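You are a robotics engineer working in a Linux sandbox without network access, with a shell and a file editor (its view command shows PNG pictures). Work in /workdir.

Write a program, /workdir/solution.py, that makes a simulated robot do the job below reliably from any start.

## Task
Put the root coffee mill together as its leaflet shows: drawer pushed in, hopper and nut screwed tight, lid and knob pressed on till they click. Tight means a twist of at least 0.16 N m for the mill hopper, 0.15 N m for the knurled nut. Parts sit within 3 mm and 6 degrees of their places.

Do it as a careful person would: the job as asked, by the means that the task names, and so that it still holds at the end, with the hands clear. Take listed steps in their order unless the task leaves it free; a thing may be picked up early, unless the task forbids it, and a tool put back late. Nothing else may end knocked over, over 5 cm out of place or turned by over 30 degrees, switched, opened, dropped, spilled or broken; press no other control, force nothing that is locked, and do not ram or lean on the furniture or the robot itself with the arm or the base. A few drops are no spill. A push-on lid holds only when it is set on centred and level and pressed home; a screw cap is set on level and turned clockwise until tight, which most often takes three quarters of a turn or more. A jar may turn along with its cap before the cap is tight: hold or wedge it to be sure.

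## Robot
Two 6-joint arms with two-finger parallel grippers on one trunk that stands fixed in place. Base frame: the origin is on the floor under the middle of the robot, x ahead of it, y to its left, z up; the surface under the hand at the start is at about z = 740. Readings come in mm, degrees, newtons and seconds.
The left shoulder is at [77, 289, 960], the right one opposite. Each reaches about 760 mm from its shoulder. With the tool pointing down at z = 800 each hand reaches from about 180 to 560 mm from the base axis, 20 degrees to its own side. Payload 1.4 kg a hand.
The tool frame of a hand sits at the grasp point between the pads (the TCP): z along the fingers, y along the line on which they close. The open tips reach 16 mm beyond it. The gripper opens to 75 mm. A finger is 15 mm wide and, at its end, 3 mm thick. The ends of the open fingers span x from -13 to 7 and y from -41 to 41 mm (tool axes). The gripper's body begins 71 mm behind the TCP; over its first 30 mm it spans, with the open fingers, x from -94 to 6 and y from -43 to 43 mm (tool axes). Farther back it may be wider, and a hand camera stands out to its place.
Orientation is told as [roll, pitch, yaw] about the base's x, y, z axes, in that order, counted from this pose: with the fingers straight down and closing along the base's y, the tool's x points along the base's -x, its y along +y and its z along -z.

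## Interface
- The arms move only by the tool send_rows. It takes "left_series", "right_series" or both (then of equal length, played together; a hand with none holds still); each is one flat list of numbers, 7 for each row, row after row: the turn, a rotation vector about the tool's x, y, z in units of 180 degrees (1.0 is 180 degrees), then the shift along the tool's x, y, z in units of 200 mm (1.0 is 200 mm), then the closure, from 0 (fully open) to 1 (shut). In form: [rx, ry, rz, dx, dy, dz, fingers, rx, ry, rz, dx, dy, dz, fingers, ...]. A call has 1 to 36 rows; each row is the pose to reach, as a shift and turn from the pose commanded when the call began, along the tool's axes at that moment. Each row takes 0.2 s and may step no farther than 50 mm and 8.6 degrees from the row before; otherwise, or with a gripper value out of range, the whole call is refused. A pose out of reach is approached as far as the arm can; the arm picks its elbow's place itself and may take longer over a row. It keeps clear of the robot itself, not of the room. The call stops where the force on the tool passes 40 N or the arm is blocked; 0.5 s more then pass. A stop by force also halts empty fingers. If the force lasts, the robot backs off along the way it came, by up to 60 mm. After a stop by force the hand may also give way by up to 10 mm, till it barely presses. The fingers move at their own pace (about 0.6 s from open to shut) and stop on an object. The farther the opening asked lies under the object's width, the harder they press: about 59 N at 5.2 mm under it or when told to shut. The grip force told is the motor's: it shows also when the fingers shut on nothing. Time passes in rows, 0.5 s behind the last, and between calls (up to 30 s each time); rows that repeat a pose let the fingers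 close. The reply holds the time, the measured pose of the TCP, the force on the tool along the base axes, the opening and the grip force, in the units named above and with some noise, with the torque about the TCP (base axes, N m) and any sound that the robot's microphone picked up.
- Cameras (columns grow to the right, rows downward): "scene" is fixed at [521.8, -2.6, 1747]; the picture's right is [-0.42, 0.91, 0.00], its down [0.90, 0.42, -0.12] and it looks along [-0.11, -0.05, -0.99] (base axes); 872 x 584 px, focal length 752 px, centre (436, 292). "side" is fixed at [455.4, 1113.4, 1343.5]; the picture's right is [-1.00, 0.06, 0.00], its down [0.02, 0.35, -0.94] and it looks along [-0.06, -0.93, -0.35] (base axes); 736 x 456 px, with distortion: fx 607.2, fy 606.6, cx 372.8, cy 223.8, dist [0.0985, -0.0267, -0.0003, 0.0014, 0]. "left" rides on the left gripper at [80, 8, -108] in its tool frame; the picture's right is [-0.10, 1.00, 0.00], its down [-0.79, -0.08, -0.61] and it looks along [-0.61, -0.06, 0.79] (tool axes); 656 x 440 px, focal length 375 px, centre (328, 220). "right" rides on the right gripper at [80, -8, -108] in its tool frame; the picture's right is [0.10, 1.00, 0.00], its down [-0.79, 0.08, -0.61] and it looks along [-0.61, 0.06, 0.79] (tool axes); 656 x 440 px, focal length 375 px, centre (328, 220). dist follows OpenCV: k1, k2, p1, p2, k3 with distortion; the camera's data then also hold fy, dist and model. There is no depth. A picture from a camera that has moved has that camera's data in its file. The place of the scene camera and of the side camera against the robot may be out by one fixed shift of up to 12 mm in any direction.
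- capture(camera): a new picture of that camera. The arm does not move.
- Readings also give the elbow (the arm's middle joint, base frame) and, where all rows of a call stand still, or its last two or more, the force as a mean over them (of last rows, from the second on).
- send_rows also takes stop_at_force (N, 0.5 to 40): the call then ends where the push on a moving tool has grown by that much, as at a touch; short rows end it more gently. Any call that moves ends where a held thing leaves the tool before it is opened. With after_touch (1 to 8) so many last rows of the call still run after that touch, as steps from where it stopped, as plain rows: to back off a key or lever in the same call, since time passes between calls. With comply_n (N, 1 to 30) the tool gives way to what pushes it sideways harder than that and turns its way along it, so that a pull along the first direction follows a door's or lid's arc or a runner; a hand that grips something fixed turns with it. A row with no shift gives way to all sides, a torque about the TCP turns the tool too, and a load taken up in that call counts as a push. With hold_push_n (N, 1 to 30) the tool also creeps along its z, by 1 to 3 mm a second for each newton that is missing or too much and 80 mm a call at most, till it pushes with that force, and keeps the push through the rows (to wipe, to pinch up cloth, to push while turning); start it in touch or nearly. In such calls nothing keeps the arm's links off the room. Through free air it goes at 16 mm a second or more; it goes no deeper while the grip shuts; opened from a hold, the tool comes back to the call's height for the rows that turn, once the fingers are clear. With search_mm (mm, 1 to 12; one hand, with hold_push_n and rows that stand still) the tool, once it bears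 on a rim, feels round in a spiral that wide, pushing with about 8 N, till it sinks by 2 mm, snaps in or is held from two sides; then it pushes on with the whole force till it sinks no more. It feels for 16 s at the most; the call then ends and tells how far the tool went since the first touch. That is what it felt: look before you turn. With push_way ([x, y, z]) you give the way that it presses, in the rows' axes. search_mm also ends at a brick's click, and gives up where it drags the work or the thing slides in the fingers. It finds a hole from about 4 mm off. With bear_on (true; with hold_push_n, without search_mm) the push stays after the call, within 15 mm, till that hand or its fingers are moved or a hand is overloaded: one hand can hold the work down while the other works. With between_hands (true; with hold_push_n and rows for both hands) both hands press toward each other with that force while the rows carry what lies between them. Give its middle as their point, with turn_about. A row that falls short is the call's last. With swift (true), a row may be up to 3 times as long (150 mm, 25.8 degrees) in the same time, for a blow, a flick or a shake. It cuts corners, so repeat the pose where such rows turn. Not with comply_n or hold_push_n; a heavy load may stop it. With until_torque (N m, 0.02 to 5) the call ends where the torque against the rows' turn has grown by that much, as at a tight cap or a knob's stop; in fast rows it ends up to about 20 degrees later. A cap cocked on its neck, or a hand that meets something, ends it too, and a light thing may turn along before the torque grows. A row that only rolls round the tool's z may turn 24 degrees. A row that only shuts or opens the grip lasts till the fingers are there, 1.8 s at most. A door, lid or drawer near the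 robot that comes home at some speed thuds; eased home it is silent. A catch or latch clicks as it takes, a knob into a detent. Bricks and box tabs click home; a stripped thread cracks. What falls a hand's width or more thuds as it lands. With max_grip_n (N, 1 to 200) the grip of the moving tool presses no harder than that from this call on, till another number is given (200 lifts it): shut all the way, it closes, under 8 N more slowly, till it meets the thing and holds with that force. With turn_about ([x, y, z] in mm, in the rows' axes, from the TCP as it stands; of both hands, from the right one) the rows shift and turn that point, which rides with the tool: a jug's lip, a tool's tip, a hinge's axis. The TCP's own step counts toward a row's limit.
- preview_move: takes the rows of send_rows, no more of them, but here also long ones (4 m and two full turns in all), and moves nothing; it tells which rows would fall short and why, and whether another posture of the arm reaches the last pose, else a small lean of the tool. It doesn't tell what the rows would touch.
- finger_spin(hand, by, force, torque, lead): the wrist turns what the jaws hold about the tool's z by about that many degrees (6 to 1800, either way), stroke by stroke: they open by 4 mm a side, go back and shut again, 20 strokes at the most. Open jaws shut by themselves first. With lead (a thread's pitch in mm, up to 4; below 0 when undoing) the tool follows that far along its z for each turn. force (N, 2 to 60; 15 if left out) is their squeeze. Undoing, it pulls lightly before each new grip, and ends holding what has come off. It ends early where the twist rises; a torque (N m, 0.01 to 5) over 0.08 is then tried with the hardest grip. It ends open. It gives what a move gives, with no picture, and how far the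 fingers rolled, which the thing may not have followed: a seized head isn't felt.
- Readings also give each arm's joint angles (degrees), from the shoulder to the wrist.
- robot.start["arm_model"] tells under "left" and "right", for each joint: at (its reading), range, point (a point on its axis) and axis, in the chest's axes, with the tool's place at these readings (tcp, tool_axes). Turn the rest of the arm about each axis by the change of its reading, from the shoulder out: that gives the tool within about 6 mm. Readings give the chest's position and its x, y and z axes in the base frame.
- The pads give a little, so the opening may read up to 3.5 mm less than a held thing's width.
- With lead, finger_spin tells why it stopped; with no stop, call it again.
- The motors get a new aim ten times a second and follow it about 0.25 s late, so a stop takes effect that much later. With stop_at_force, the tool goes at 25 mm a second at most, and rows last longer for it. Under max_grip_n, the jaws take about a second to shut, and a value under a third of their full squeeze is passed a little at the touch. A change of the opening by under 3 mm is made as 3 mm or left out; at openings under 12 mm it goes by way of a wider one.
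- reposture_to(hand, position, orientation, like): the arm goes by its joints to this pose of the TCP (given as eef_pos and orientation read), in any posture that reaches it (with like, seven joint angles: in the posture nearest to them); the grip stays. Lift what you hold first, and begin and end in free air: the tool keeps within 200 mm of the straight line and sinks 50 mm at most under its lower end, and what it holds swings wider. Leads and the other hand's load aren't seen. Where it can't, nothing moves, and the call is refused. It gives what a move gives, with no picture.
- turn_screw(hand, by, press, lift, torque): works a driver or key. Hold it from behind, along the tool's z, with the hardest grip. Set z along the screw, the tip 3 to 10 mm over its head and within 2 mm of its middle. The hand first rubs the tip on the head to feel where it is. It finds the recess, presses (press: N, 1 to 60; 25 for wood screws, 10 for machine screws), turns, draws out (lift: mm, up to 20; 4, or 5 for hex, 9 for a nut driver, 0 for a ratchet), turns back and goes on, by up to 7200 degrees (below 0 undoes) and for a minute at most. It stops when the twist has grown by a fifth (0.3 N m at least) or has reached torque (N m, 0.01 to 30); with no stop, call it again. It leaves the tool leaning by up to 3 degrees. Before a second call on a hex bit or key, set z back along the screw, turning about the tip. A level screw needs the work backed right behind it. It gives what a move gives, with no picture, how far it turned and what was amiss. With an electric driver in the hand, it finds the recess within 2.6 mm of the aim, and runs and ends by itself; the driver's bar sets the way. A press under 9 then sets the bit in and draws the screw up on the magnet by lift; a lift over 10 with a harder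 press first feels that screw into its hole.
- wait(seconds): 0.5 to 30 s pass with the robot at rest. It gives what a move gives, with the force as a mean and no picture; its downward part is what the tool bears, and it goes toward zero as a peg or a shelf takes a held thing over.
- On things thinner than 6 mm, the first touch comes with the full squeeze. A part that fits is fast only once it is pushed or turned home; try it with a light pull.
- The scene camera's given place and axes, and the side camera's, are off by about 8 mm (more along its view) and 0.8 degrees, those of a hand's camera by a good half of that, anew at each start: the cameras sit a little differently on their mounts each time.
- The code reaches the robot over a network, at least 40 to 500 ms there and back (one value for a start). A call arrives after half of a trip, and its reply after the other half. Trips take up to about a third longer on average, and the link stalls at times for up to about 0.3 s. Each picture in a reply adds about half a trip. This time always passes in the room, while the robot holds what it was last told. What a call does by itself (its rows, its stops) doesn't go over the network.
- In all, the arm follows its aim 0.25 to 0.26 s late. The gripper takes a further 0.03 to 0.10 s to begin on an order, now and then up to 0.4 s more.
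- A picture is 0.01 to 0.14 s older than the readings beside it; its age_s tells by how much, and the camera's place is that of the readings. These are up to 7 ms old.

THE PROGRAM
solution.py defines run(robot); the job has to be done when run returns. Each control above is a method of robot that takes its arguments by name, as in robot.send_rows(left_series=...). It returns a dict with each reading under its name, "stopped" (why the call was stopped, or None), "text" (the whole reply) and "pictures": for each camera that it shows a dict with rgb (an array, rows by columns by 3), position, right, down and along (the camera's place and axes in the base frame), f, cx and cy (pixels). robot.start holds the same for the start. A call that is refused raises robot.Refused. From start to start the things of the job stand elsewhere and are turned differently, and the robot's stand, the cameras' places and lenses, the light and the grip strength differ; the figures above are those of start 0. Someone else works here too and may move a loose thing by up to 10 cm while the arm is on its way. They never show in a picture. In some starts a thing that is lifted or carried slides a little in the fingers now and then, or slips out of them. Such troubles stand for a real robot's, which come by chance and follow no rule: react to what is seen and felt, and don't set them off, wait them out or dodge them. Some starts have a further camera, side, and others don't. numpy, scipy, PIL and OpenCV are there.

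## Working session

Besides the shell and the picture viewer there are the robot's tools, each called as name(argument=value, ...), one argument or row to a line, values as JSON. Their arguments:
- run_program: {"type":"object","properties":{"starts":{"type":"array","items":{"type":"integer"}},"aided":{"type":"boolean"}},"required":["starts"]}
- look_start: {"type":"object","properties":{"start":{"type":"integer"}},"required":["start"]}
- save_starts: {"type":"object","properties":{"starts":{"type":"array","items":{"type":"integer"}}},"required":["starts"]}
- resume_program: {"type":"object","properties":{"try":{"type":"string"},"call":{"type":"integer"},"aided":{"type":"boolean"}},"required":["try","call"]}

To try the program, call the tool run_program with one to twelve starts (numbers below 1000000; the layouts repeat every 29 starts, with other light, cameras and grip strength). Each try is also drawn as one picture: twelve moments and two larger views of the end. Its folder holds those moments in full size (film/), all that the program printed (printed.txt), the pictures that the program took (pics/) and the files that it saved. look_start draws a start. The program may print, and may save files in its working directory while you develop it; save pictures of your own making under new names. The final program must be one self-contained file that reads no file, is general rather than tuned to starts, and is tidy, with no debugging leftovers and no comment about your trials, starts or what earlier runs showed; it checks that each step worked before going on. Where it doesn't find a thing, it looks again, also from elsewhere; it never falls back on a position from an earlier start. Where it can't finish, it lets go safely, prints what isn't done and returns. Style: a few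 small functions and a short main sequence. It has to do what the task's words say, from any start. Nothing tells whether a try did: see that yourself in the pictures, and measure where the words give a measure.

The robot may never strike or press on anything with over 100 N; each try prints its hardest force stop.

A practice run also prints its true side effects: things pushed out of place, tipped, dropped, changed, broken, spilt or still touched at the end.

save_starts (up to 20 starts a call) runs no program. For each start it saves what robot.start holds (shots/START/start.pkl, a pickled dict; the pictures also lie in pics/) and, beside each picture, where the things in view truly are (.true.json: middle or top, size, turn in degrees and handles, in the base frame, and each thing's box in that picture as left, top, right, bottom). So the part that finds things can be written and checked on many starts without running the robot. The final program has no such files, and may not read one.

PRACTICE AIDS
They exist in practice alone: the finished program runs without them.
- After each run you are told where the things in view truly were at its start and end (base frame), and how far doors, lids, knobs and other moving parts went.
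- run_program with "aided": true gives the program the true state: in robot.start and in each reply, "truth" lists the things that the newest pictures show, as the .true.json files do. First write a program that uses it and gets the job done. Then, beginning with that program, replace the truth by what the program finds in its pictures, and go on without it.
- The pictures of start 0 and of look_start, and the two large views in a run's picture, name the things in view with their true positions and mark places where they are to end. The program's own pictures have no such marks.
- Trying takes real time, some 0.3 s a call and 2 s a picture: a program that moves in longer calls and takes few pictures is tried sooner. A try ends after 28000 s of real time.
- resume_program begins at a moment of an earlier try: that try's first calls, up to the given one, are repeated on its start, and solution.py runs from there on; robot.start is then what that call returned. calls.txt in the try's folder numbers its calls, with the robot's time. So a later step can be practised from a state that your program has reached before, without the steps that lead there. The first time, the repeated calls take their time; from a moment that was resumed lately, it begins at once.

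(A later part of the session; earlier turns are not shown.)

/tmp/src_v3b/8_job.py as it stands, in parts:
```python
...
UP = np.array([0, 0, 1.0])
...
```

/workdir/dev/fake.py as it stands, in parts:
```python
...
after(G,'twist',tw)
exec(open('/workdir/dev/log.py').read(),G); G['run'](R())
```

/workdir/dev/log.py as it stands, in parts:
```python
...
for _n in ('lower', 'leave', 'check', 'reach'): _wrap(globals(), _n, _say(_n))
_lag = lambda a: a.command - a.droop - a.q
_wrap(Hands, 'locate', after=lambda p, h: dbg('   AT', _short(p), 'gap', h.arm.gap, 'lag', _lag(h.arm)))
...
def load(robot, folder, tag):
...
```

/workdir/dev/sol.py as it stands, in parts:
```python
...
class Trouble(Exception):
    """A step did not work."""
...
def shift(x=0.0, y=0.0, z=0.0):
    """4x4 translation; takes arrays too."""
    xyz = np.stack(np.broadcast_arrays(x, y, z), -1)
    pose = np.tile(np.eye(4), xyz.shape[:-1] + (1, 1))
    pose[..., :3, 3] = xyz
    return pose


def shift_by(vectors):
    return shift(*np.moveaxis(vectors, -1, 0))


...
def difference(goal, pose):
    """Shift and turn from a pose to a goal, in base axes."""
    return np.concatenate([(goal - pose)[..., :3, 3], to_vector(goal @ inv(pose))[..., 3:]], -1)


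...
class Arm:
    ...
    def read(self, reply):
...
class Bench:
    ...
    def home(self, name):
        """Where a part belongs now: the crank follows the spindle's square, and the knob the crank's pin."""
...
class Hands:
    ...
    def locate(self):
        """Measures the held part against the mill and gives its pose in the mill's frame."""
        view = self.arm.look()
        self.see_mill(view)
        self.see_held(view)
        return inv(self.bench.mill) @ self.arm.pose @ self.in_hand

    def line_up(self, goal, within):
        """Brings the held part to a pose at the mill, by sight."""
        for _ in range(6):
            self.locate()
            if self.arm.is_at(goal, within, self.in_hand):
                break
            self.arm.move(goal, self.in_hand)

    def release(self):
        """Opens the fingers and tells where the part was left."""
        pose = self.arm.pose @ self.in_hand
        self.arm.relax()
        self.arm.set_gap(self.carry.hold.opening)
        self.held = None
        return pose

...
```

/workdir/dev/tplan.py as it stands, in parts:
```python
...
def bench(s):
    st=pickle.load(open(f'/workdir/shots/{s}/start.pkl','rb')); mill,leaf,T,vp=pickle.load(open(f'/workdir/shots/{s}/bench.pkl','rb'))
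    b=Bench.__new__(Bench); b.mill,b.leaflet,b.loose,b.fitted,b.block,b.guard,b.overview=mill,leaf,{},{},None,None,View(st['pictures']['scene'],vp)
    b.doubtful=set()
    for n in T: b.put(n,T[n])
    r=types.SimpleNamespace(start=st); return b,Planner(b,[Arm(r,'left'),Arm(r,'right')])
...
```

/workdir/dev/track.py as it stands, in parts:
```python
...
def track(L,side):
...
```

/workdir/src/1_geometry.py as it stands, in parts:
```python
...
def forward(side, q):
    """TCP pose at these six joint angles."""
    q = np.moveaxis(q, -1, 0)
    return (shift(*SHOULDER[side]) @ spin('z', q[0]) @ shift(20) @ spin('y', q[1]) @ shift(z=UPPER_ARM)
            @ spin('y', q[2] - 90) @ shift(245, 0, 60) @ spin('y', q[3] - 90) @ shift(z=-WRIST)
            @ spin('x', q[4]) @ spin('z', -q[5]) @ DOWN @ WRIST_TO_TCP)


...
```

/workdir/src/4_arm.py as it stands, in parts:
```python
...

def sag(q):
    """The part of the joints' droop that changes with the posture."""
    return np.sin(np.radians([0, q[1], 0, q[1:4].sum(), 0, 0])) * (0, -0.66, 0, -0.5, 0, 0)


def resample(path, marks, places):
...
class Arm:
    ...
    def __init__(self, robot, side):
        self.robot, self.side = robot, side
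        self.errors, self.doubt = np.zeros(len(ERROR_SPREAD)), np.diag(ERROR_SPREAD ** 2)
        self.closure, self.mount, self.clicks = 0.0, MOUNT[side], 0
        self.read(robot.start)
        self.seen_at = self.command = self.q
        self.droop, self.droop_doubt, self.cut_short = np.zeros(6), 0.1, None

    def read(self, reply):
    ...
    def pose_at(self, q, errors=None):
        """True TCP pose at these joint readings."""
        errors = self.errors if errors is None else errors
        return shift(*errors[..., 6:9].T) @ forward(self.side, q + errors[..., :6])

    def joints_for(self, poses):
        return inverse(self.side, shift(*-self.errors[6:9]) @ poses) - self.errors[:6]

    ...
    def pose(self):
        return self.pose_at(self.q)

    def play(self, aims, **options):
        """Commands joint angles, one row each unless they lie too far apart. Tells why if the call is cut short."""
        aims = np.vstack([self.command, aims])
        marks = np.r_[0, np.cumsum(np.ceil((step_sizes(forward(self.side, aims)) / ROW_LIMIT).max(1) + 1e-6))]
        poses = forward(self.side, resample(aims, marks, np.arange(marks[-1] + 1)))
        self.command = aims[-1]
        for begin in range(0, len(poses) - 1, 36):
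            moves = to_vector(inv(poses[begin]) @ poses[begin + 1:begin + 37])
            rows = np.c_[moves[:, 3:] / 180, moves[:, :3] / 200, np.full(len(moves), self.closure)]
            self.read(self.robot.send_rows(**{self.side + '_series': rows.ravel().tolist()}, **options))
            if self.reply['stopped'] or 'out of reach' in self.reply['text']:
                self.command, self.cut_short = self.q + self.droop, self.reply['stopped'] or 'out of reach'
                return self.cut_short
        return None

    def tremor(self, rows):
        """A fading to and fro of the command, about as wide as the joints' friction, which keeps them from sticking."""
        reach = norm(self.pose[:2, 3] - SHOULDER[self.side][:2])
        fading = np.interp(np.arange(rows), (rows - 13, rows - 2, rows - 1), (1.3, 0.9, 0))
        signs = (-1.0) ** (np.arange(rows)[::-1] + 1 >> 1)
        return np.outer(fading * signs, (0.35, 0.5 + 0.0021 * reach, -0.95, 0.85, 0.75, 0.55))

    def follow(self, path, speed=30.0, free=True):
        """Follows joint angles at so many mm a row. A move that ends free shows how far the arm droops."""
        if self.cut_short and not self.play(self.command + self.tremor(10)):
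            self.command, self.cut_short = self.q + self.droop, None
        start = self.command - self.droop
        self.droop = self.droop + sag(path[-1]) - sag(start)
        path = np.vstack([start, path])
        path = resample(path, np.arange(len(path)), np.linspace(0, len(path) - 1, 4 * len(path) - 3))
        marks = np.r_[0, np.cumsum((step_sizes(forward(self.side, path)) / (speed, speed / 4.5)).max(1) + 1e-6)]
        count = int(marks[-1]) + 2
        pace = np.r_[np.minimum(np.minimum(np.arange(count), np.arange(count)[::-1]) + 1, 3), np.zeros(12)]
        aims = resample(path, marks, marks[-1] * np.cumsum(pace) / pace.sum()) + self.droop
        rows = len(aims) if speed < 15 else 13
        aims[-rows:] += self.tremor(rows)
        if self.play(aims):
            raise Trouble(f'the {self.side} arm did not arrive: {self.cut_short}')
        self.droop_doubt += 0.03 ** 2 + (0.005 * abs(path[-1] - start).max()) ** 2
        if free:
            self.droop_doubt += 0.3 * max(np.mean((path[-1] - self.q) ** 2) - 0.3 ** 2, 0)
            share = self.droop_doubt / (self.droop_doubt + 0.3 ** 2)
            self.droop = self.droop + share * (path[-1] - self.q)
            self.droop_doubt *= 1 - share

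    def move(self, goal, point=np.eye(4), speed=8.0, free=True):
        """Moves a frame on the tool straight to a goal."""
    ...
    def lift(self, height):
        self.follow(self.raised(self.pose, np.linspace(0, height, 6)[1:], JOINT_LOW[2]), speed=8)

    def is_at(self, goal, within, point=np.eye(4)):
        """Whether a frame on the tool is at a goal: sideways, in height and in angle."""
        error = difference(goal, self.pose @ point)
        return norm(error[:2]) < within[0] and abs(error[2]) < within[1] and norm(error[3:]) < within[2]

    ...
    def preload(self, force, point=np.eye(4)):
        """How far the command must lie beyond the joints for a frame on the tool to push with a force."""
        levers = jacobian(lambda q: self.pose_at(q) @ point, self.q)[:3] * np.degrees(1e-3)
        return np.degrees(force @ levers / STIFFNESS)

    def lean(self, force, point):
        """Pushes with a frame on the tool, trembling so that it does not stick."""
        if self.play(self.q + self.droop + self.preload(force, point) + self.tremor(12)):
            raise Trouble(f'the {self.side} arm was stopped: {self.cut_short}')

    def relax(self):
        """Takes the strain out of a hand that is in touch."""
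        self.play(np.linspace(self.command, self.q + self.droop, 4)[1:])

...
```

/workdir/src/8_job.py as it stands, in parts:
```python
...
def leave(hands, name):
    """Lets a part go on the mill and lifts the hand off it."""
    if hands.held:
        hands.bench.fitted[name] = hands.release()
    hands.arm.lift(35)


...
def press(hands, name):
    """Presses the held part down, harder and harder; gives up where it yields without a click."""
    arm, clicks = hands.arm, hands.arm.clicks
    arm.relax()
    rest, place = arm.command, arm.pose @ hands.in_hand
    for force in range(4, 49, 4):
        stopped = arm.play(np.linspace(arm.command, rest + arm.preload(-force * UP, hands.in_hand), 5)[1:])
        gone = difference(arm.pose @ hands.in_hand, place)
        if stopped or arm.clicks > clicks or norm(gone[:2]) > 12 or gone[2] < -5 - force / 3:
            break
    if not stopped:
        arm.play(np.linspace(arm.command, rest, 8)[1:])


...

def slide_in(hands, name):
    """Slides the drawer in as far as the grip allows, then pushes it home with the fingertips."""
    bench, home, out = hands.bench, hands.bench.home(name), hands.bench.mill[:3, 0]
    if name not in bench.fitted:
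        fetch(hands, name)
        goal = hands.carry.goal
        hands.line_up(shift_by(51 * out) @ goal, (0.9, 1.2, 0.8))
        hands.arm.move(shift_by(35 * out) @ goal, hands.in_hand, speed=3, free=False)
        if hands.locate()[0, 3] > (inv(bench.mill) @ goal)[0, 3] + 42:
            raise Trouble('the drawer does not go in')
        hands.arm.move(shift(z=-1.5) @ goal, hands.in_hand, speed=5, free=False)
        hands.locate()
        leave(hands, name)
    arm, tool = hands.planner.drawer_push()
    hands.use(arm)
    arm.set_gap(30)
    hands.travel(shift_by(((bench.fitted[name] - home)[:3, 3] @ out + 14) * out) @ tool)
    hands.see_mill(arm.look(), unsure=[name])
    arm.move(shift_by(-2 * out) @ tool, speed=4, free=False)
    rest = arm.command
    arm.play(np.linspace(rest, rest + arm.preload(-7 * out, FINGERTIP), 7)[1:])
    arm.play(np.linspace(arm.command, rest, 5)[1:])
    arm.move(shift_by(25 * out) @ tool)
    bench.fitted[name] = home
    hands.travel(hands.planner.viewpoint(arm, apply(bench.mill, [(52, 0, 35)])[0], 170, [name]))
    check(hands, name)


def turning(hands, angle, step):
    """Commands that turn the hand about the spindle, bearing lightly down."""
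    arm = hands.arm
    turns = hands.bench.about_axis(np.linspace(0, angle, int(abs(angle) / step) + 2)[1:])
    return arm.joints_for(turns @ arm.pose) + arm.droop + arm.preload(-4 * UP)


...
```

```bash
cd /workdir; sed -n 298,314p src/7_hands.py; cat > /tmp/t.py <<'E'
import sys; sys.path.insert(0,'/workdir/dev'); import rd
L=rd.load('/workdir/runs/032_start7',False)
for n in (97,98,99,124,125,126,149,150,151,152,153,154):
    o=L[n][2]; print(n,L[n][0],o.get('right_eef_pos'),o.get('right_finger_gap'),o.get('right_grip_force'))
E
python3 /tmp/t.py; sed -n '/\[87\] t=277 STEP/,/\[99\]/p' runs/032_start7/dbg.txt | cut -c1-110;  OMP_NUM_THREADS=1 python3 dev/ov.py 032_start7 94 175 177 181 183 -k3 -z2 -w430 -c328,200
```

```text
        """Puts back what is still held, withdraws and looks anew."""
        arm, bench, name = self.arm, self.bench, self.held
        pose = arm.pose @ self.in_hand if name else None
        if name and arm.gap > 2:
            local = inv(bench.mill) @ pose
            if name == 'drawer' and local[0, 3] < 105 and abs(local[1, 3]) < 20 and local[2, 3] < 30:
                arm.move(shift(*(108 - local[0, 3]) * bench.mill[:3, 0]) @ arm.pose)
            arm.lift(max(ARRIVAL.get(name, OVER_SPINDLE) - local[2, 3], 5) if norm(local[:2, 3]) < 80 else 25)
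            self.put_down(self.origin)
        else:
            self.held = None
            arm.set_gap(max(min(arm.gap + 14, 75), 75 * (1 - arm.closure)))
            arm.lift(30)
        if name:
            bench.loose.setdefault(name, resting(SHAPES[name], centre(name, pose), pose))
            bench.doubtful.add(name)
        self.survey()
97 send_rows [543.7, -1.3, 757.1] 52.0 0.0
98 send_rows [544.0, -1.5, 757.1] 36.0 50.5
99 send_rows [543.6, -2.8, 779.4] 0.0 38.8
124 send_rows [542.7, -5.6, 773.5] 36.8 50.8
125 capture None None None
126 send_rows [545.0, -4.6, 915.1] 0.0 27.8
149 send_rows [550.7, -3.9, 759.2] 52.0 0.0
150 send_rows [547.9, -5.9, 755.2] 52.0 0.0
151 send_rows [546.8, -5.1, 755.6] 52.0 0.1
152 send_rows [547.8, -5.5, 755.5] 52.0 0.0
153 send_rows [548.3, -5.3, 756.8] 36.4 50.7
154 send_rows [545.0, -7.1, 776.0] 36.4 51.3
[87] t=277 STEP set_on burr
[87] CARRY burr right pitch 38 38 cost 3.7 tip 7 SEAT
[88]   follow r 10 miss [1.  0.3 1. ] 
[89]   fit mill s=0.33 n=618 d=[ 1.1  1.7  0.1  0.1 -0.2 -0.1]
[89]   fit burr s=0.53 n=259 d=[ 0.5  0.5  0.   0.  -0.  -0. ]
[89]   fit burr s=0.54 n=259 d=[-0.1 -0.1  0.2  0.1 -0.1  0. ]
[89] t=284 take
[91]   follow r 22 miss [1.2 0.4 2.3] 
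[92]   fit mill s=0.50 n=433 d=[ 1.3  0.1 -0.1  0.1  0.   0.1]
[92]   fit burr s=0.46 n=245 d=[-1.   0.8 -0.1  0.  -0.1  0. ]
[93]   follow r 2 miss [ 1.2 -0.   1.8] 
[94]   fit mill s=0.44 n=342 d=[-0.2 -0.2  0.6  0.   0.  -0.1]
[94]   fit burr s=0.52 n=235 d=[-0.2 -0.2 -0.2 -0.  -0.1  0. ]
[95]   follow r 0 miss [2.2 0.  2.7] 
[96]   follow r 0 miss [ 2.6 -0.2  3.3] 
[97]   follow r 0 miss [0.4 0.7 1.1] 
[99] EVENT {'stopped': 'stopped in row 9 (right hand): the held thing left the tool; the commanded pose is now
```

View /tmp/a.png

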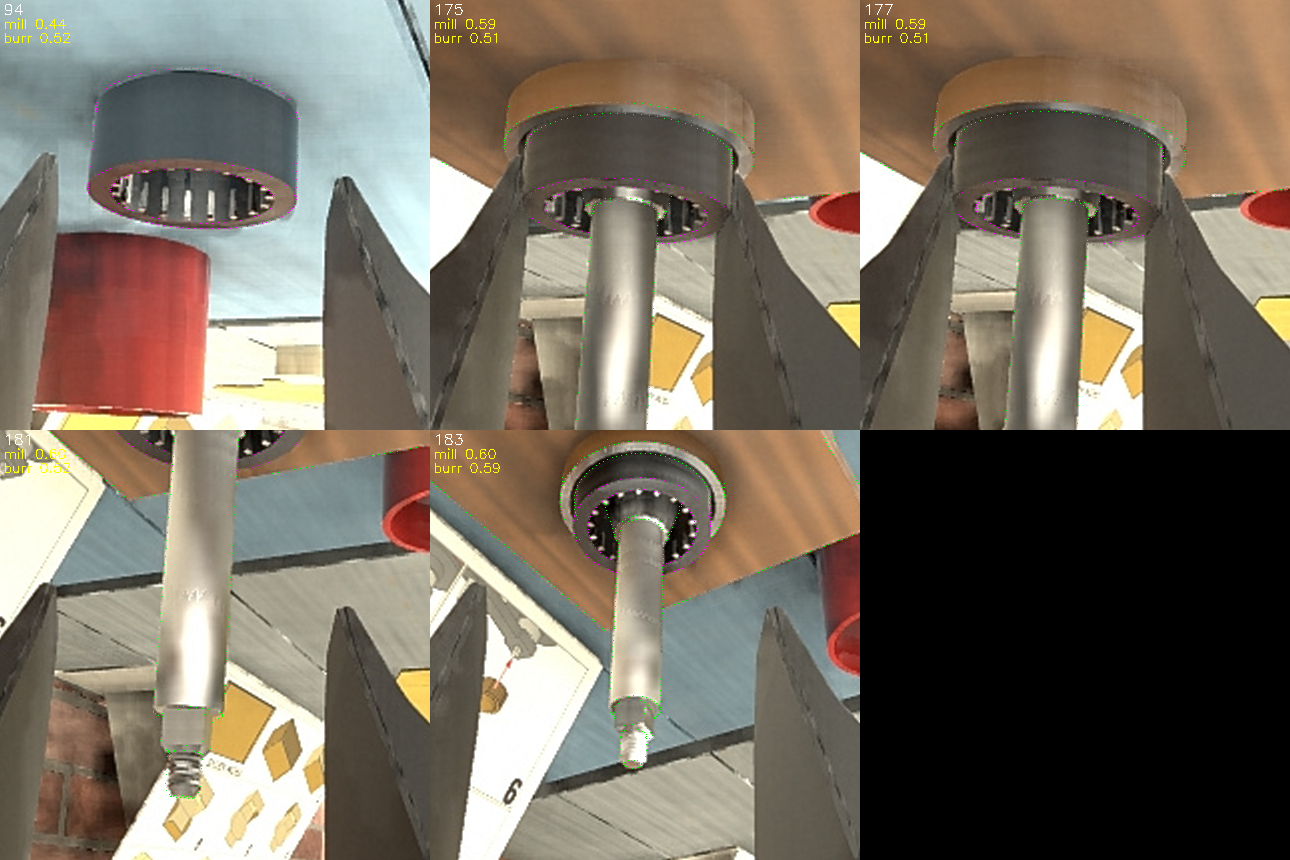

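```bash
cd /workdir; OMP_NUM_THREADS=1 python3 dev/ov.py 032_start7 175 177 -k2 -z4.5 -w650 -c325,170; cp /tmp/a.png /tmp/b.png;  OMP_NUM_THREADS=1 python3 dev/ov.py 032_start7 183 -k1 -z6 -w650 -c326,130; python3 -c "
import cv2,numpy as np
a=cv2.imread('/tmp/a.png');b=cv2.imread('/tmp/b.png');cv2.imwrite('/tmp/a.png',np.hstack([b[60:560],a[60:560]]))"; grep -h "SEEN burr\|SEEN.*burr" runs/0{25,26,27,28,29,30}*/dbg.txt | head -20
```

```text
[132]    SEEN burr [-0.8 -0.6 80.4] [ 0.2 -0.3] yaw -150.0
[121]    SEEN burr [-0.3 -0.3 80.6] [ 0.  -0.1] yaw -135.1
[147]    SEEN burr [-0.8  0.2 79.9] [-0.1 -0.7] yaw 164.9
[125]    SEEN burr [-0.3  0.1 80.5] [ 0.1 -0.4] yaw -149.8
[133]    SEEN burr [ 0.  -0.6 80.6] [ 0.1 -0.5] yaw -105.0
```

View /tmp/a.png

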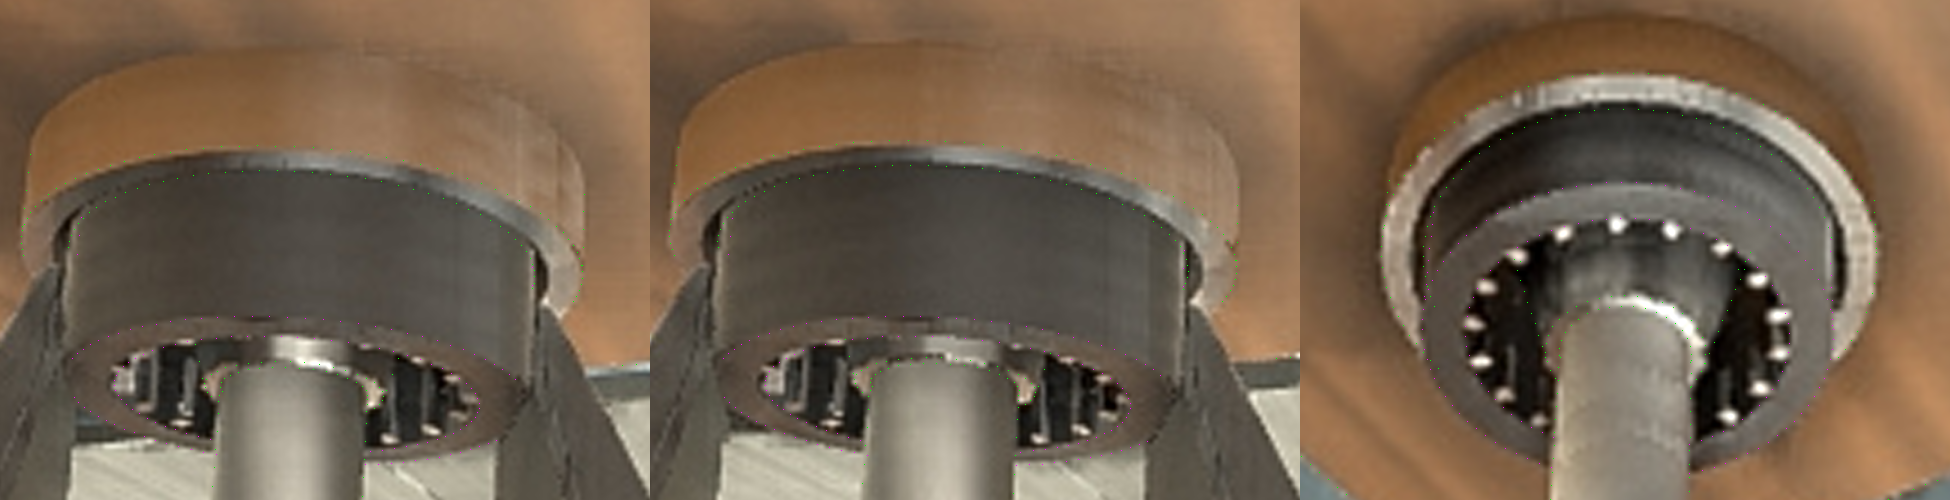

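```bash
cd /workdir/dev; cat > /tmp/t.py <<'E'
import sys; sys.path.insert(0,'/workdir/dev'); import rd, glob, numpy as np, track, pickle
exec(open('/workdir/src/1_geometry.py').read())
np.set_printoptions(precision=2)
def fq(r,side):
    q=track.qof(r,side)
    J=np.array([(forward(side,q+1e-3*e)-forward(side,q))[:3,3]/1e-3 for e in np.eye(6)]).T
    return q+J.T@np.linalg.solve(J@J.T+np.eye(3),r[side+'_eef_pos']-forward(side,q)[:3,3])
D=[]
for p in sorted(glob.glob('/workdir/runs/0*')):
    if not 25<=int(p[14:17])<=32: continue
    try: L=rd.load(p,False)
    except Exception as e: continue
    if abs(L[0][2]['t'])>0: continue
    for side in ('left','right'):
        T=track.track(L,side); ks=sorted(T); prev=None
        for n in ks:
            c,q,s,k,d,f=T[n]
            if s: break
            q=fq(L[n][2],side)
            if prev is not None and 14<=k<=22 and np.linalg.norm(f)<9: D.append((p[14:],side,n,k,c,q,c-prev[1]-0,prev[0]-prev[1]))
            prev=(c,q)
pickle.dump(D,open('/tmp/D.pkl','wb'))
c=np.array([d[4] for d in D]);q=np.array([d[5] for d in D]);mv=np.array([d[6] for d in D])
sag=np.sin(np.radians(np.c_[0*q[:,0],q[:,1],0*q[:,0],q[:,1:4].sum(1),0*q[:,0],0*q[:,0]]))*(0,-0.66,0,-0.5,0,0)
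r=c-q-sag; key=np.array([d[0]+d[1][0] for d in D])
print(len(D))
for k in sorted(set(key)):
    m=key==k
    if m.sum()<12: continue
    rr=r[m]-np.median(r[m],0); s=np.clip((mv[m]-sag[m]-np.median(r[m],0))/0.5,-1,1)
    print(k,m.sum(),'med',np.median(r[m],0),'sd',1.48*np.median(abs(rr),0),'dir',(np.clip(rr,-.8,.8)*s).sum(0)/(s*s).sum(0))
E
python3 /tmp/t.py
```

```text
1226
025_start4l 22 med [ 0.03  0.18 -0.35  0.02  0.16  0.05] sd [0.08 0.17 0.28 0.26 0.13 0.1 ] dir [0.1  0.02 0.08 0.04 0.18 0.16]
025_start4r 31 med [-0.01  0.23 -0.49 -0.06  0.05 -0.09] sd [0.07 0.25 0.36 0.39 0.1  0.06] dir [0.07 0.07 0.2  0.02 0.05 0.03]
026_start0l 28 med [-0.15  0.13 -0.17  0.14 -0.08 -0.07] sd [0.23 0.3  0.37 0.26 0.27 0.21] dir [ 0.15  0.2   0.13 -0.01  0.47  0.25]
026_start0r 38 med [-0.01  0.03 -0.08 -0.09  0.02 -0.09] sd [0.05 0.27 0.2  0.36 0.1  0.11] dir [0.03 0.13 0.08 0.06 0.14 0.04]
026_start1l 40 med [-0.02  0.32 -0.41  0.27  0.09  0.  ] sd [0.08 0.26 0.47 0.29 0.11 0.18] dir [ 0.05  0.04 -0.05 -0.09  0.07  0.07]
026_start1r 44 med [ 0.09  0.11 -0.33  0.22  0.02  0.01] sd [0.1  0.4  0.55 0.39 0.12 0.13] dir [0.16 0.14 0.18 0.01 0.14 0.1 ]
026_start2l 12 med [-0.08  0.2  -0.22  0.1   0.07 -0.03] sd [0.06 0.3  0.23 0.08 0.06 0.12] dir [0.02 0.2  0.15 0.08 0.13 0.04]
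026_start2r 33 med [ 0.07 -0.07 -0.13  0.13  0.25 -0.1 ] sd [0.08 0.13 0.28 0.15 0.06 0.09] dir [ 0.08 -0.03  0.05  0.03  0.12  0.15]
026_start4l 19 med [-0.01  0.18 -0.35  0.09  0.18 -0.04] sd [0.09 0.17 0.32 0.25 0.21 0.08] dir [ 0.06 -0.02  0.08  0.07  0.09  0.02]
026_start4r 24 med [-0.01  0.16 -0.52  0.08  0.09  0.  ] sd [0.08 0.24 0.27 0.4  0.09 0.1 ] dir [0.23 0.14 0.26 0.1  0.04 0.16]
026_start6r 49 med [-0.03  0.1  -0.43  0.27  0.06  0.03] sd [0.07 0.18 0.3  0.23 0.06 0.11] dir [0.05 0.12 0.04 0.08 0.09 0.04]
028_start0l 20 med [ 0.01  0.34 -0.33  0.29 -0.05 -0.05] sd [0.1  0.16 0.3  0.23 0.18 0.05] dir [ 0.05  0.04 -0.04  0.03  0.09 -0.01]
028_start0r 21 med [-0.01  0.05 -0.2   0.1   0.01 -0.07] sd [0.05 0.23 0.2  0.19 0.11 0.12] dir [0.04 0.02 0.05 0.05 0.1  0.05]
028_start12l 21 med [-0.05  0.23 -0.1   0.16  0.01 -0.09] sd [0.06 0.23 0.29 0.22 0.13 0.07] dir [ 0.11 -0.   -0.05  0.1   0.02  0.09]
028_start12r 36 med [ 0.03  0.24 -0.13  0.07  0.    0.02] sd [0.07 0.23 0.23 0.2  0.1  0.1 ] dir [ 0.08  0.03 -0.05  0.06  0.1   0.12]
028_start2l 36 med [-0.03  0.29 -0.28  0.16  0.04 -0.  ] sd [0.07 0.21 0.29 0.16 0.07 0.11] dir [ 0.05  0.01 -0.03  0.07 -0.    0.01]
028_start2r 25 med [ 0.    0.23 -0.16  0.09  0.04 -0.02] sd [0.12 0.33 0.23 0.34 0.09 0.17] dir [ 0.04 -0.01 -0.02  0.12  0.04  0.08]
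028_start3r 31 med [-0.05  0.14 -0.23  0.17  0.02 -0.12] sd [0.11 0.22 0.19 0.23 0.1  0.14] dir [ 0.1   0.04 -0.   -0.    0.04  0.11]
029_start1l 91 med [-0.11  0.26 -0.39  0.31  0.14  0.04] sd [0.07 0.21 0.32 0.23 0.14 0.14] dir [-0.01  0.06 -0.01  0.07  0.15  0.08]
029_start2l 90 med [-0.06  0.14 -0.31  0.17  0.04  0.01] sd [0.09 0.18 0.34 0.22 0.1  0.14] dir [-0.07  0.01  0.06  0.03 -0.02  0.07]
030_start1r 69 med [ 0.06  0.12 -0.11  0.28  0.09  0.01] sd [0.08 0.26 0.46 0.26 0.09 0.15] dir [0.01 0.11 0.11 0.12 0.02 0.02]
030_start2r 67 med [ 0.02  0.15 -0.18  0.21  0.01 -0.05] sd [0.07 0.21 0.51 0.3  0.06 0.1 ] dir [-0.03  0.14 -0.04 -0.03  0.02  0.04]
030_start4r 72 med [ 0.04  0.17 -0.17  0.21  0.08  0.02] sd [0.05 0.25 0.22 0.18 0.09 0.07] dir [ 0.01  0.16  0.01 -0.    0.01  0.03]
031_start2l 19 med [ 0.03  0.32 -0.16  0.07  0.07  0.04] sd [0.1  0.25 0.32 0.2  0.07 0.13] dir [ 0.08  0.07 -0.02  0.    0.02  0.03]
031_start2r 12 med [ 0.01  0.04 -0.18 -0.05  0.01 -0.03] sd [0.08 0.18 0.45 0.21 0.18 0.05] dir [ 0.05 -0.02 -0.01 -0.06  0.09  0.05]
031_start7r 14 med [ 0.02  0.13 -0.12 -0.07 -0.11 -0.08] sd [0.08 0.13 0.16 0.27 0.26 0.09] dir [ 0.11  0.   -0.07  0.08  0.28  0.07]
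032_start2l 17 med [-0.03  0.16 -0.2  -0.01  0.04  0.01] sd [0.04 0.19 0.23 0.08 0.14 0.12] dir [ 0.03  0.12  0.09 -0.02  0.08  0.01]
032_start2r 110 med [ 0.1   0.02 -0.22  0.02 -0.17  0.04] sd [0.09 0.15 0.29 0.2  0.27 0.11] dir [ 0.18  0.07  0.04 -0.07  0.12  0.04]
032_start7l 16 med [ 0.01 -0.15 -0.04 -0.08 -0.16 -0.35] sd [0.05 0.74 0.53 0.71 0.23 0.14] dir [0.07 0.36 0.05 0.13 0.14 0.03]
032_start7r 26 med [ 0.01  0.13 -0.1   0.07  0.01 -0.02] sd [0.06 0.18 0.31 0.25 0.1  0.09] dir [0.05 0.1  0.13 0.12 0.23 0.06]
```

```bash
cd /workdir; cat > /tmp/e.py <<'E'
import re
def sub(path, a, b, n=1):
    s=open(path).read(); assert s.count(a)>=1, (path,a); assert n==0 or s.count(a)==n, (path,a,s.count(a)); open(path,'w').write(s.replace(a,b))
E
cat > /tmp/e1.py <<'E'
exec(open('/tmp/e.py').read())
A='src/4_arm.py'
sub(A,'''def sag(q):
    """The part of the joints' droop that changes with the posture."""
    return np.sin(np.radians([0, q[1], 0, q[1:4].sum(), 0, 0])) * (0, -0.66, 0, -0.5, 0, 0)
''','''def sag(q):
    """How far the command has to lie beyond the joints to hold them at these angles."""
    upper_arm, hand = np.sin(np.radians([q[..., 1], q[..., 1:4].sum(-1)]))[..., None]
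    return upper_arm * (0, -0.66, 0, 0, 0, 0) + hand * (0, 0, 0, -0.5, 0, 0) + (0, 0.15, -0.25, 0.15, 0, 0)
''')
sub(A,'''        self.seen_at = self.command = self.q
        self.droop, self.droop_doubt, self.cut_short = np.zeros(6), 0.1, None
''','''        self.seen_at = self.command = self.q
        self.command_doubt, self.cut_short = 0.1, None
''')
sub(A,'''        return self.pose_at(self.q)

''','''        return self.pose_at(self.q)

    @property
    def rest(self):
        """The command that keeps the arm where it is."""
        return self.q + sag(self.q)

''')
sub(A,'''                self.command, self.cut_short = self.q + self.droop, self.reply['stopped'] or 'out of reach'
''','''                self.command, self.command_doubt = self.rest, 4.0
                self.cut_short = self.reply['stopped'] or 'out of reach'
''')
sub(A,'''        """Follows joint angles at so many mm a row. A move that ends free shows how far the arm droops."""
        if self.cut_short and not self.play(self.command + self.tremor(10)):
            self.command, self.cut_short = self.q + self.droop, None
        start = self.command - self.droop
        self.droop = self.droop + sag(path[-1]) - sag(start)
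        path = np.vstack([start, path])
''','''        """Follows joint angles at so many mm a row. A move that ends free shows where the command truly is."""
        if self.cut_short and not self.play(self.command + self.tremor(10)):
            self.command, self.cut_short = self.rest, None
        path = np.vstack([self.command, path + sag(np.array(path))])
''')
sub(A,'''pace.sum()) + self.droop
''','''pace.sum())
''')
sub(A,'''        self.droop_doubt += 0.03 ** 2 + (0.005 * abs(path[-1] - start).max()) ** 2
        if free:
            self.droop_doubt += 0.3 * max(np.mean((path[-1] - self.q) ** 2) - 0.3 ** 2, 0)
            share = self.droop_doubt / (self.droop_doubt + 0.3 ** 2)
            self.droop = self.droop + share * (path[-1] - self.q)
            self.droop_doubt *= 1 - share
''','''        self.command_doubt += 0.03 ** 2 + (0.005 * abs(path[-1] - path[0]).max()) ** 2
        if free:
            miss = self.rest - self.command
            self.command_doubt += 0.3 * max(np.mean(miss ** 2) - 0.3 ** 2, 0)
            share = self.command_doubt / (self.command_doubt + 0.3 ** 2)
            self.command, self.command_doubt = self.command + share * miss, (1 - share) * self.command_doubt
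''')
sub(A,'''        droop = self.droop
        for _ in range(4):
            if not self.is_at(goal, within):
                self.move(goal)
        if not self.is_at(goal, (8, 12, 6)):
            self.droop = droop
            raise Trouble(f'the {self.side} hand is held up')
''','''        for count in range(4):
            if not self.is_at(goal, within):
                self.move(goal)
            if count and not self.is_at(goal, (8, 12, 6)):
                self.command_doubt = 4.0
                raise Trouble(f'the {self.side} hand is held up')
''')
sub(A,'self.q + self.droop + self.preload','self.rest + self.preload')
sub(A,'np.linspace(self.command, self.q + self.droop, 4)','np.linspace(self.command, self.rest, 4)')
J='src/8_job.py'
sub(J,'''    return arm.joints_for(turns @ arm.pose) + arm.droop + arm.preload(-4 * UP)
''','''    path = arm.joints_for(turns @ arm.pose)
    return path + sag(path) + arm.preload(-4 * UP)
''')
sub(J,'''    rest, place = arm.command, arm.pose @ hands.in_hand
    for force in range(4, 49, 4):
        stopped = arm.play(np.linspace(arm.command, rest + arm.preload(-force * UP, hands.in_hand), 5)[1:])
        gone = difference(arm.pose @ hands.in_hand, place)
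        if stopped or arm.clicks > clicks or norm(gone[:2]) > 12 or gone[2] < -5 - force / 3:
            break
    if not stopped:
        arm.play(np.linspace(arm.command, rest, 8)[1:])
''','''    rest, place, newton, eased = arm.command, arm.pose @ hands.in_hand, arm.preload(-UP, hands.in_hand), 0
    for force in (4, 8, 14, 20, 25, 30, 35, 40, 45):
        forces, eased = np.interp(range(1, 29), (0, 17, 19, 28), (eased, force, force, min(force, 8))), min(force, 8)
        if arm.play(rest + np.outer(forces, newton)):
            return
        if arm.clicks > clicks or norm(difference(arm.pose @ hands.in_hand, place)[:3]) > 11:
            break
    arm.play(np.linspace(arm.command, rest, 5)[1:])
''')
sub(J,'"""Presses the held part down, harder and harder; gives up where it yields without a click."""','"""Presses the held part down and eases off, harder each time; gives up where it yields without a click."""')
sub(J,'''        hands.bench.fitted[name] = hands.release()
    hands.arm.lift(35)''','''        pose = hands.bench.fitted[name] = hands.release()
        if name != 'drawer':
            pose[:2, 3] = hands.bench.home(name)[:2, 3]
    hands.arm.lift(35)''')
sub(J,'''def slide_in(hands, name):''','''def enter(hands, goal):
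    """Brings the drawer's back end into the mill; where it strikes the front, aims a little to the other side."""
    mill, aside = hands.bench.mill, np.zeros(3)
    goal = inv(mill) @ goal
    for _ in range(10):
        hands.line_up(mill @ shift_by(aside + (52, 0, 0)) @ goal, (1.2, 1.5, 0.8))
        hands.arm.move(mill @ shift_by(aside + (36, 0, 0)) @ goal, hands.in_hand, speed=3, free=False)
        miss = (hands.locate() - goal)[:3, 3]
        if miss[0] < 41:
            return
        aside -= np.clip(miss / 2, -1.2, 1.2) * (0, 1, 1)
    raise Trouble('the drawer does not go in')


def slide_in(hands, name):''')
sub(J,'''        goal = hands.carry.goal
        hands.line_up(shift_by(51 * out) @ goal, (0.9, 1.2, 0.8))
        hands.arm.move(shift_by(35 * out) @ goal, hands.in_hand, speed=3, free=False)
        if hands.locate()[0, 3] > (inv(bench.mill) @ goal)[0, 3] + 42:
            raise Trouble('the drawer does not go in')
        hands.arm.move(shift(z=-1.5) @ goal, hands.in_hand, speed=5, free=False)
''','''        enter(hands, hands.carry.goal)
        hands.arm.move(shift(z=-1.5) @ hands.carry.goal, hands.in_hand, speed=5, free=False)
''')
sub('dev/log.py','a.command - a.droop - a.q','a.command - a.rest')
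E
python3 /tmp/e1.py; grep -n droop src/*.py dev/*.py | cut -c1-140; dev/build.sh dev/log.py; cd dev; OMP_NUM_THREADS=1 timeout 500 python3 fake.py 2 | tail -5
```

```text
dev/sol.py:593:    """The part of the joints' droop that changes with the posture."""
dev/sol.py:610:        self.droop, self.droop_doubt, self.cut_short = np.zeros(6), 0.1, None
dev/sol.py:645:                self.command, self.cut_short = self.q + self.droop, self.reply['stopped'] or 'out of reach'
dev/sol.py:657:        """Follows joint angles at so many mm a row. A move that ends free shows how far the arm droops."""
dev/sol.py:659:            self.command, self.cut_short = self.q + self.droop, None
dev/sol.py:660:        start = self.command - self.droop
dev/sol.py:661:        self.droop = self.droop + sag(path[-1]) - sag(start)
dev/sol.py:667:        aims = resample(path, marks, marks[-1] * np.cumsum(pace) / pace.sum()) + self.droop
dev/sol.py:672:        self.droop_doubt += 0.03 ** 2 + (0.005 * abs(path[-1] - start).max()) ** 2
dev/sol.py:674:            self.droop_doubt += 0.3 * max(np.mean((path[-1] - self.q) ** 2) - 0.3 ** 2, 0)
dev/sol.py:675:            share = self.droop_doubt / (self.droop_doubt + 0.3 ** 2)
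dev/sol.py:676:            self.droop = self.droop + share * (path[-1] - self.q)
dev/sol.py:677:            self.droop_doubt *= 1 - share
dev/sol.py:706:        droop = self.droop
dev/sol.py:711:            self.droop = droop
dev/sol.py:721:        if self.play(self.q + self.droop + self.preload(force, point) + self.tremor(12)):
dev/sol.py:726:        self.play(np.linspace(self.command, self.q + self.droop, 4)[1:])
dev/sol.py:1827:    return arm.joints_for(turns @ arm.pose) + arm.droop + arm.preload(-4 * UP)
The mill is put together.
```

run_program(
  starts=[2,7],
)

```text
start 2: the program ran to its end; ended at 3463 s after 1056 calls; force stops 0; side effects: none; picture: runs/034_start2/film.png
truly, at the start (base frame, mm): mill drawer middle [594.0, 237.0, 758.0], turned 114.0 degrees; burr spindle middle [535.0, -161.0, 794.0], turned -94.0 degrees; ring burr middle [461.0, 129.0, 748.0], turned 80.0 degrees; spacer ring middle [599.0, -144.0, 744.0], turned -40.0 degrees; mill crank middle [433.0, -212.0, 753.0], turned 153.0 degrees; mill hopper middle [379.0, 152.0, 765.0], turned 7.0 degrees; hopper lid middle [359.0, 22.0, 749.0], turned 76.0 degrees; knurled nut middle [571.0, 118.0, 748.0], turned 138.0 degrees; crank knob middle [390.0, -68.0, 754.0], turned 150.0 degrees; root coffee carton middle [347.0, 390.0, 750.0], turned 7.0 degrees; yellow mailer right front ear middle [322.0, 571.0, 741.0], turned to -0.0 degrees (shut 90.0, open 0.0); yellow mailer right inner wall middle [405.0, 494.0, 741.0], turned to 0.0 degrees (shut 90.0, open 0.0); yellow mailer right wall top middle [405.0, 527.0, 741.0], turned to 0.0 degrees (shut 90.0, open 0.0); yellow mailer right outer wall middle [405.0, 561.0, 741.0], turned to -0.0 degrees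 (shut 90.0, open 0.0); yellow mailer front wall middle [321.0, 690.0, 741.0], turned to 0.0 degrees (shut 90.0, open 0.0); wrapped soap middle [492.0, 395.0, 749.0], turned -5.0 degrees
truly, at the end (base frame, mm): mill drawer middle [508.0, 20.0, 770.0], turned -90.0 degrees; burr spindle middle [527.0, 20.0, 856.0], turned -46.0 degrees; ring burr middle [527.0, 20.0, 828.0], turned 65.0 degrees; spacer ring middle [527.0, 20.0, 887.0], turned -33.0 degrees; mill crank middle [507.0, -6.0, 906.0], turned -129.0 degrees; mill hopper middle [527.0, 20.0, 845.0], turned 127.0 degrees; hopper lid middle [527.0, 20.0, 874.0], turned 90.0 degrees; knurled nut middle [526.0, 19.0, 909.0], turned 96.0 degrees; crank knob middle [486.0, -31.0, 915.0], turned 125.0 degrees; flower drying tray middle [362.0, -570.0, 751.0], turned -90.0 degrees; leaf drying tray middle [362.0, -420.0, 751.0], turned -90.0 degrees; root coffee carton middle [347.0, 390.0, 750.0], turned 7.0 degrees; yellow mailer right wall top middle [405.0, 527.0, 741.0], turned to 0.0 degrees (shut 90.0, open 0.0); yellow mailer right outer wall middle [405.0, 561.0, 741.0], turned to -0.0 degrees (shut 90.0, open 0.0); yellow mailer right inner wall middle [405.0, 494.0, 741.0], turned to 0.0 degrees (shut 90.0, open 0.0)
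truly, parts that move: yellow mailer right front ear turns from 90 (shut) to 0 (open) degrees: -0 at the start, -0 to -0 on the way, -0 at the end; yellow mailer right inner wall turns from 90 (shut) to 0 (open) degrees: 0 at the start, 0 to 0 on the way, 0 at the end; yellow mailer right wall top turns from 90 (shut) to 0 (open) degrees: 0 at the start, 0 to 0 on the way, 0 at the end; yellow mailer right outer wall turns from 90 (shut) to 0 (open) degrees: -0 at the start, -0 to -0 on the way, -0 at the end; yellow mailer front wall turns from 90 (shut) to 0 (open) degrees: 0 at the start, 0 to 0 on the way, 0 at the end; yellow mailer right back ear turns from 90 (shut) to 0 (open) degrees: 0 at the start, 0 to 0 on the way, 0 at the end; yellow mailer right lid wing turns from 90 (shut) to 0 (open) degrees: 0 at the start, 0 to 0 on the way, 0 at the end
Trouble with the knob: the knob is not home
Trouble with the knob: the knob was not found
Trouble with the knob: the knob was not found
Trouble with the knob: the knob was not found
Trouble with the knob: the knob was not found
Trouble with the knob: the knob was not found
Trouble with the knob: the knob was not found
Trouble with the knob: the knob was not found
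Not done: knob, crank

start 7: the program ran to its end; ended at 2565 s after 955 calls; force stops 0; side effects: mill knob is still touched; picture: runs/034_start7/film.png
truly, at the start (base frame, mm): mill drawer middle [427.0, -162.0, 758.0], turned -10.0 degrees; burr spindle middle [474.0, -268.0, 794.0], turned -166.0 degrees; ring burr middle [543.0, 6.0, 748.0], turned -86.0 degrees; spacer ring middle [672.0, -116.0, 744.0], turned -37.0 degrees; mill crank middle [518.0, 131.0, 753.0], turned -25.0 degrees; mill hopper middle [654.0, 17.0, 765.0], turned -94.0 degrees; hopper lid middle [363.0, -300.0, 749.0], turned -169.0 degrees; knurled nut middle [284.0, -32.0, 748.0], turned -166.0 degrees; crank knob middle [439.0, 67.0, 754.0], turned 171.0 degrees; roof peg middle [252.0, -380.0, 760.0], turned -135.0 degrees; spindle block middle [474.0, -268.0, 748.0], turned -166.0 degrees; peg block middle [235.0, -397.0, 751.0], turned -135.0 degrees; roof peg middle [218.0, -414.0, 760.0], turned -135.0 degrees; leaf drying tray middle [136.0, -305.0, 751.0], turned -135.0 degrees; vent cowl middle [277.0, -475.0, 755.0], turned -135.0 degrees; coffee mill leaflet middle [676.0, -308.0, 873.0], turned -138.0 degrees
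truly, at the end (base frame, mm): mill drawer middle [551.0, -97.0, 770.0], turned -135.0 degrees; burr spindle middle [563.0, -111.0, 856.0], turned -142.0 degrees; ring burr middle [563.0, -111.0, 828.0], turned -87.0 degrees; spacer ring middle [563.0, -111.0, 887.0], turned -64.0 degrees; mill crank middle [541.0, -135.0, 905.0], turned -134.0 degrees; mill hopper middle [564.0, -111.0, 845.0], turned 36.0 degrees; hopper lid middle [564.0, -111.0, 874.0], turned -153.0 degrees; knurled nut middle [563.0, -112.0, 909.0], turned 145.0 degrees; crank knob middle [401.0, 17.0, 778.0], turned 150.0 degrees; spindle block middle [471.0, -268.0, 748.0], turned -165.0 degrees; root coffee carton middle [698.0, 278.0, 750.0], turned -38.0 degrees; leaf drying tray middle [136.0, -305.0, 751.0], turned -135.0 degrees; coffee mill leaflet middle [680.0, -313.0, 873.0], turned -138.0 degrees; roof peg middle [252.0, -380.0, 760.0], turned -135.0 degrees; wrapped soap middle [804.0, 179.0, 749.0], turned -50.0 degrees
truly, parts that move: yellow mailer right inner wall turns from 90 (shut) to 0 (open) degrees: 0 at the start, 0 to 0 on the way, 0 at the end; yellow mailer right wall top turns from 90 (shut) to 0 (open) degrees: 0 at the start, 0 to 0 on the way, 0 at the end
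Trouble with the spacer: the right hand is held up
Trouble with the spacer: the right arm did not arrive: out of reach
Trouble with the spacer: the right hand is held up
Trouble with the spacer: the right arm did not arrive: out of reach
Trouble with the spacer: the right hand is held up
Trouble with the spacer: the right arm did not arrive: out of reach
Trouble with the knob: a pose is out of reach of the right arm
Trouble with the knob: a pose is out of reach of the right arm
Trouble with the knob: a pose is out of reach of the right arm
Trouble with the knob: a pose is out of reach of the right arm
Trouble with the knob: a pose is out of reach of the right arm
Trouble with the knob: a pose is out of reach of the right arm
Trouble with the knob: a pose is out of reach of the right arm
Trouble with the knob: a pose is out of reach of the right arm
Trouble with the hands: a pose is out of reach of the right arm
Trouble with the hands: a pose is out of reach of the right arm
Trouble with the hands: a pose is out of reach of the right arm
Trouble with the hands: a pose is out of reach of the right arm
Trouble with the hands: a pose is out of reach of the right arm
Trouble with the hands: a pose is out of reach of the right arm
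Trouble with the hands: a pose is out of reach of the right arm
Trouble with the hands: a pose is out of reach of the right arm
Not done: knob, crank
```

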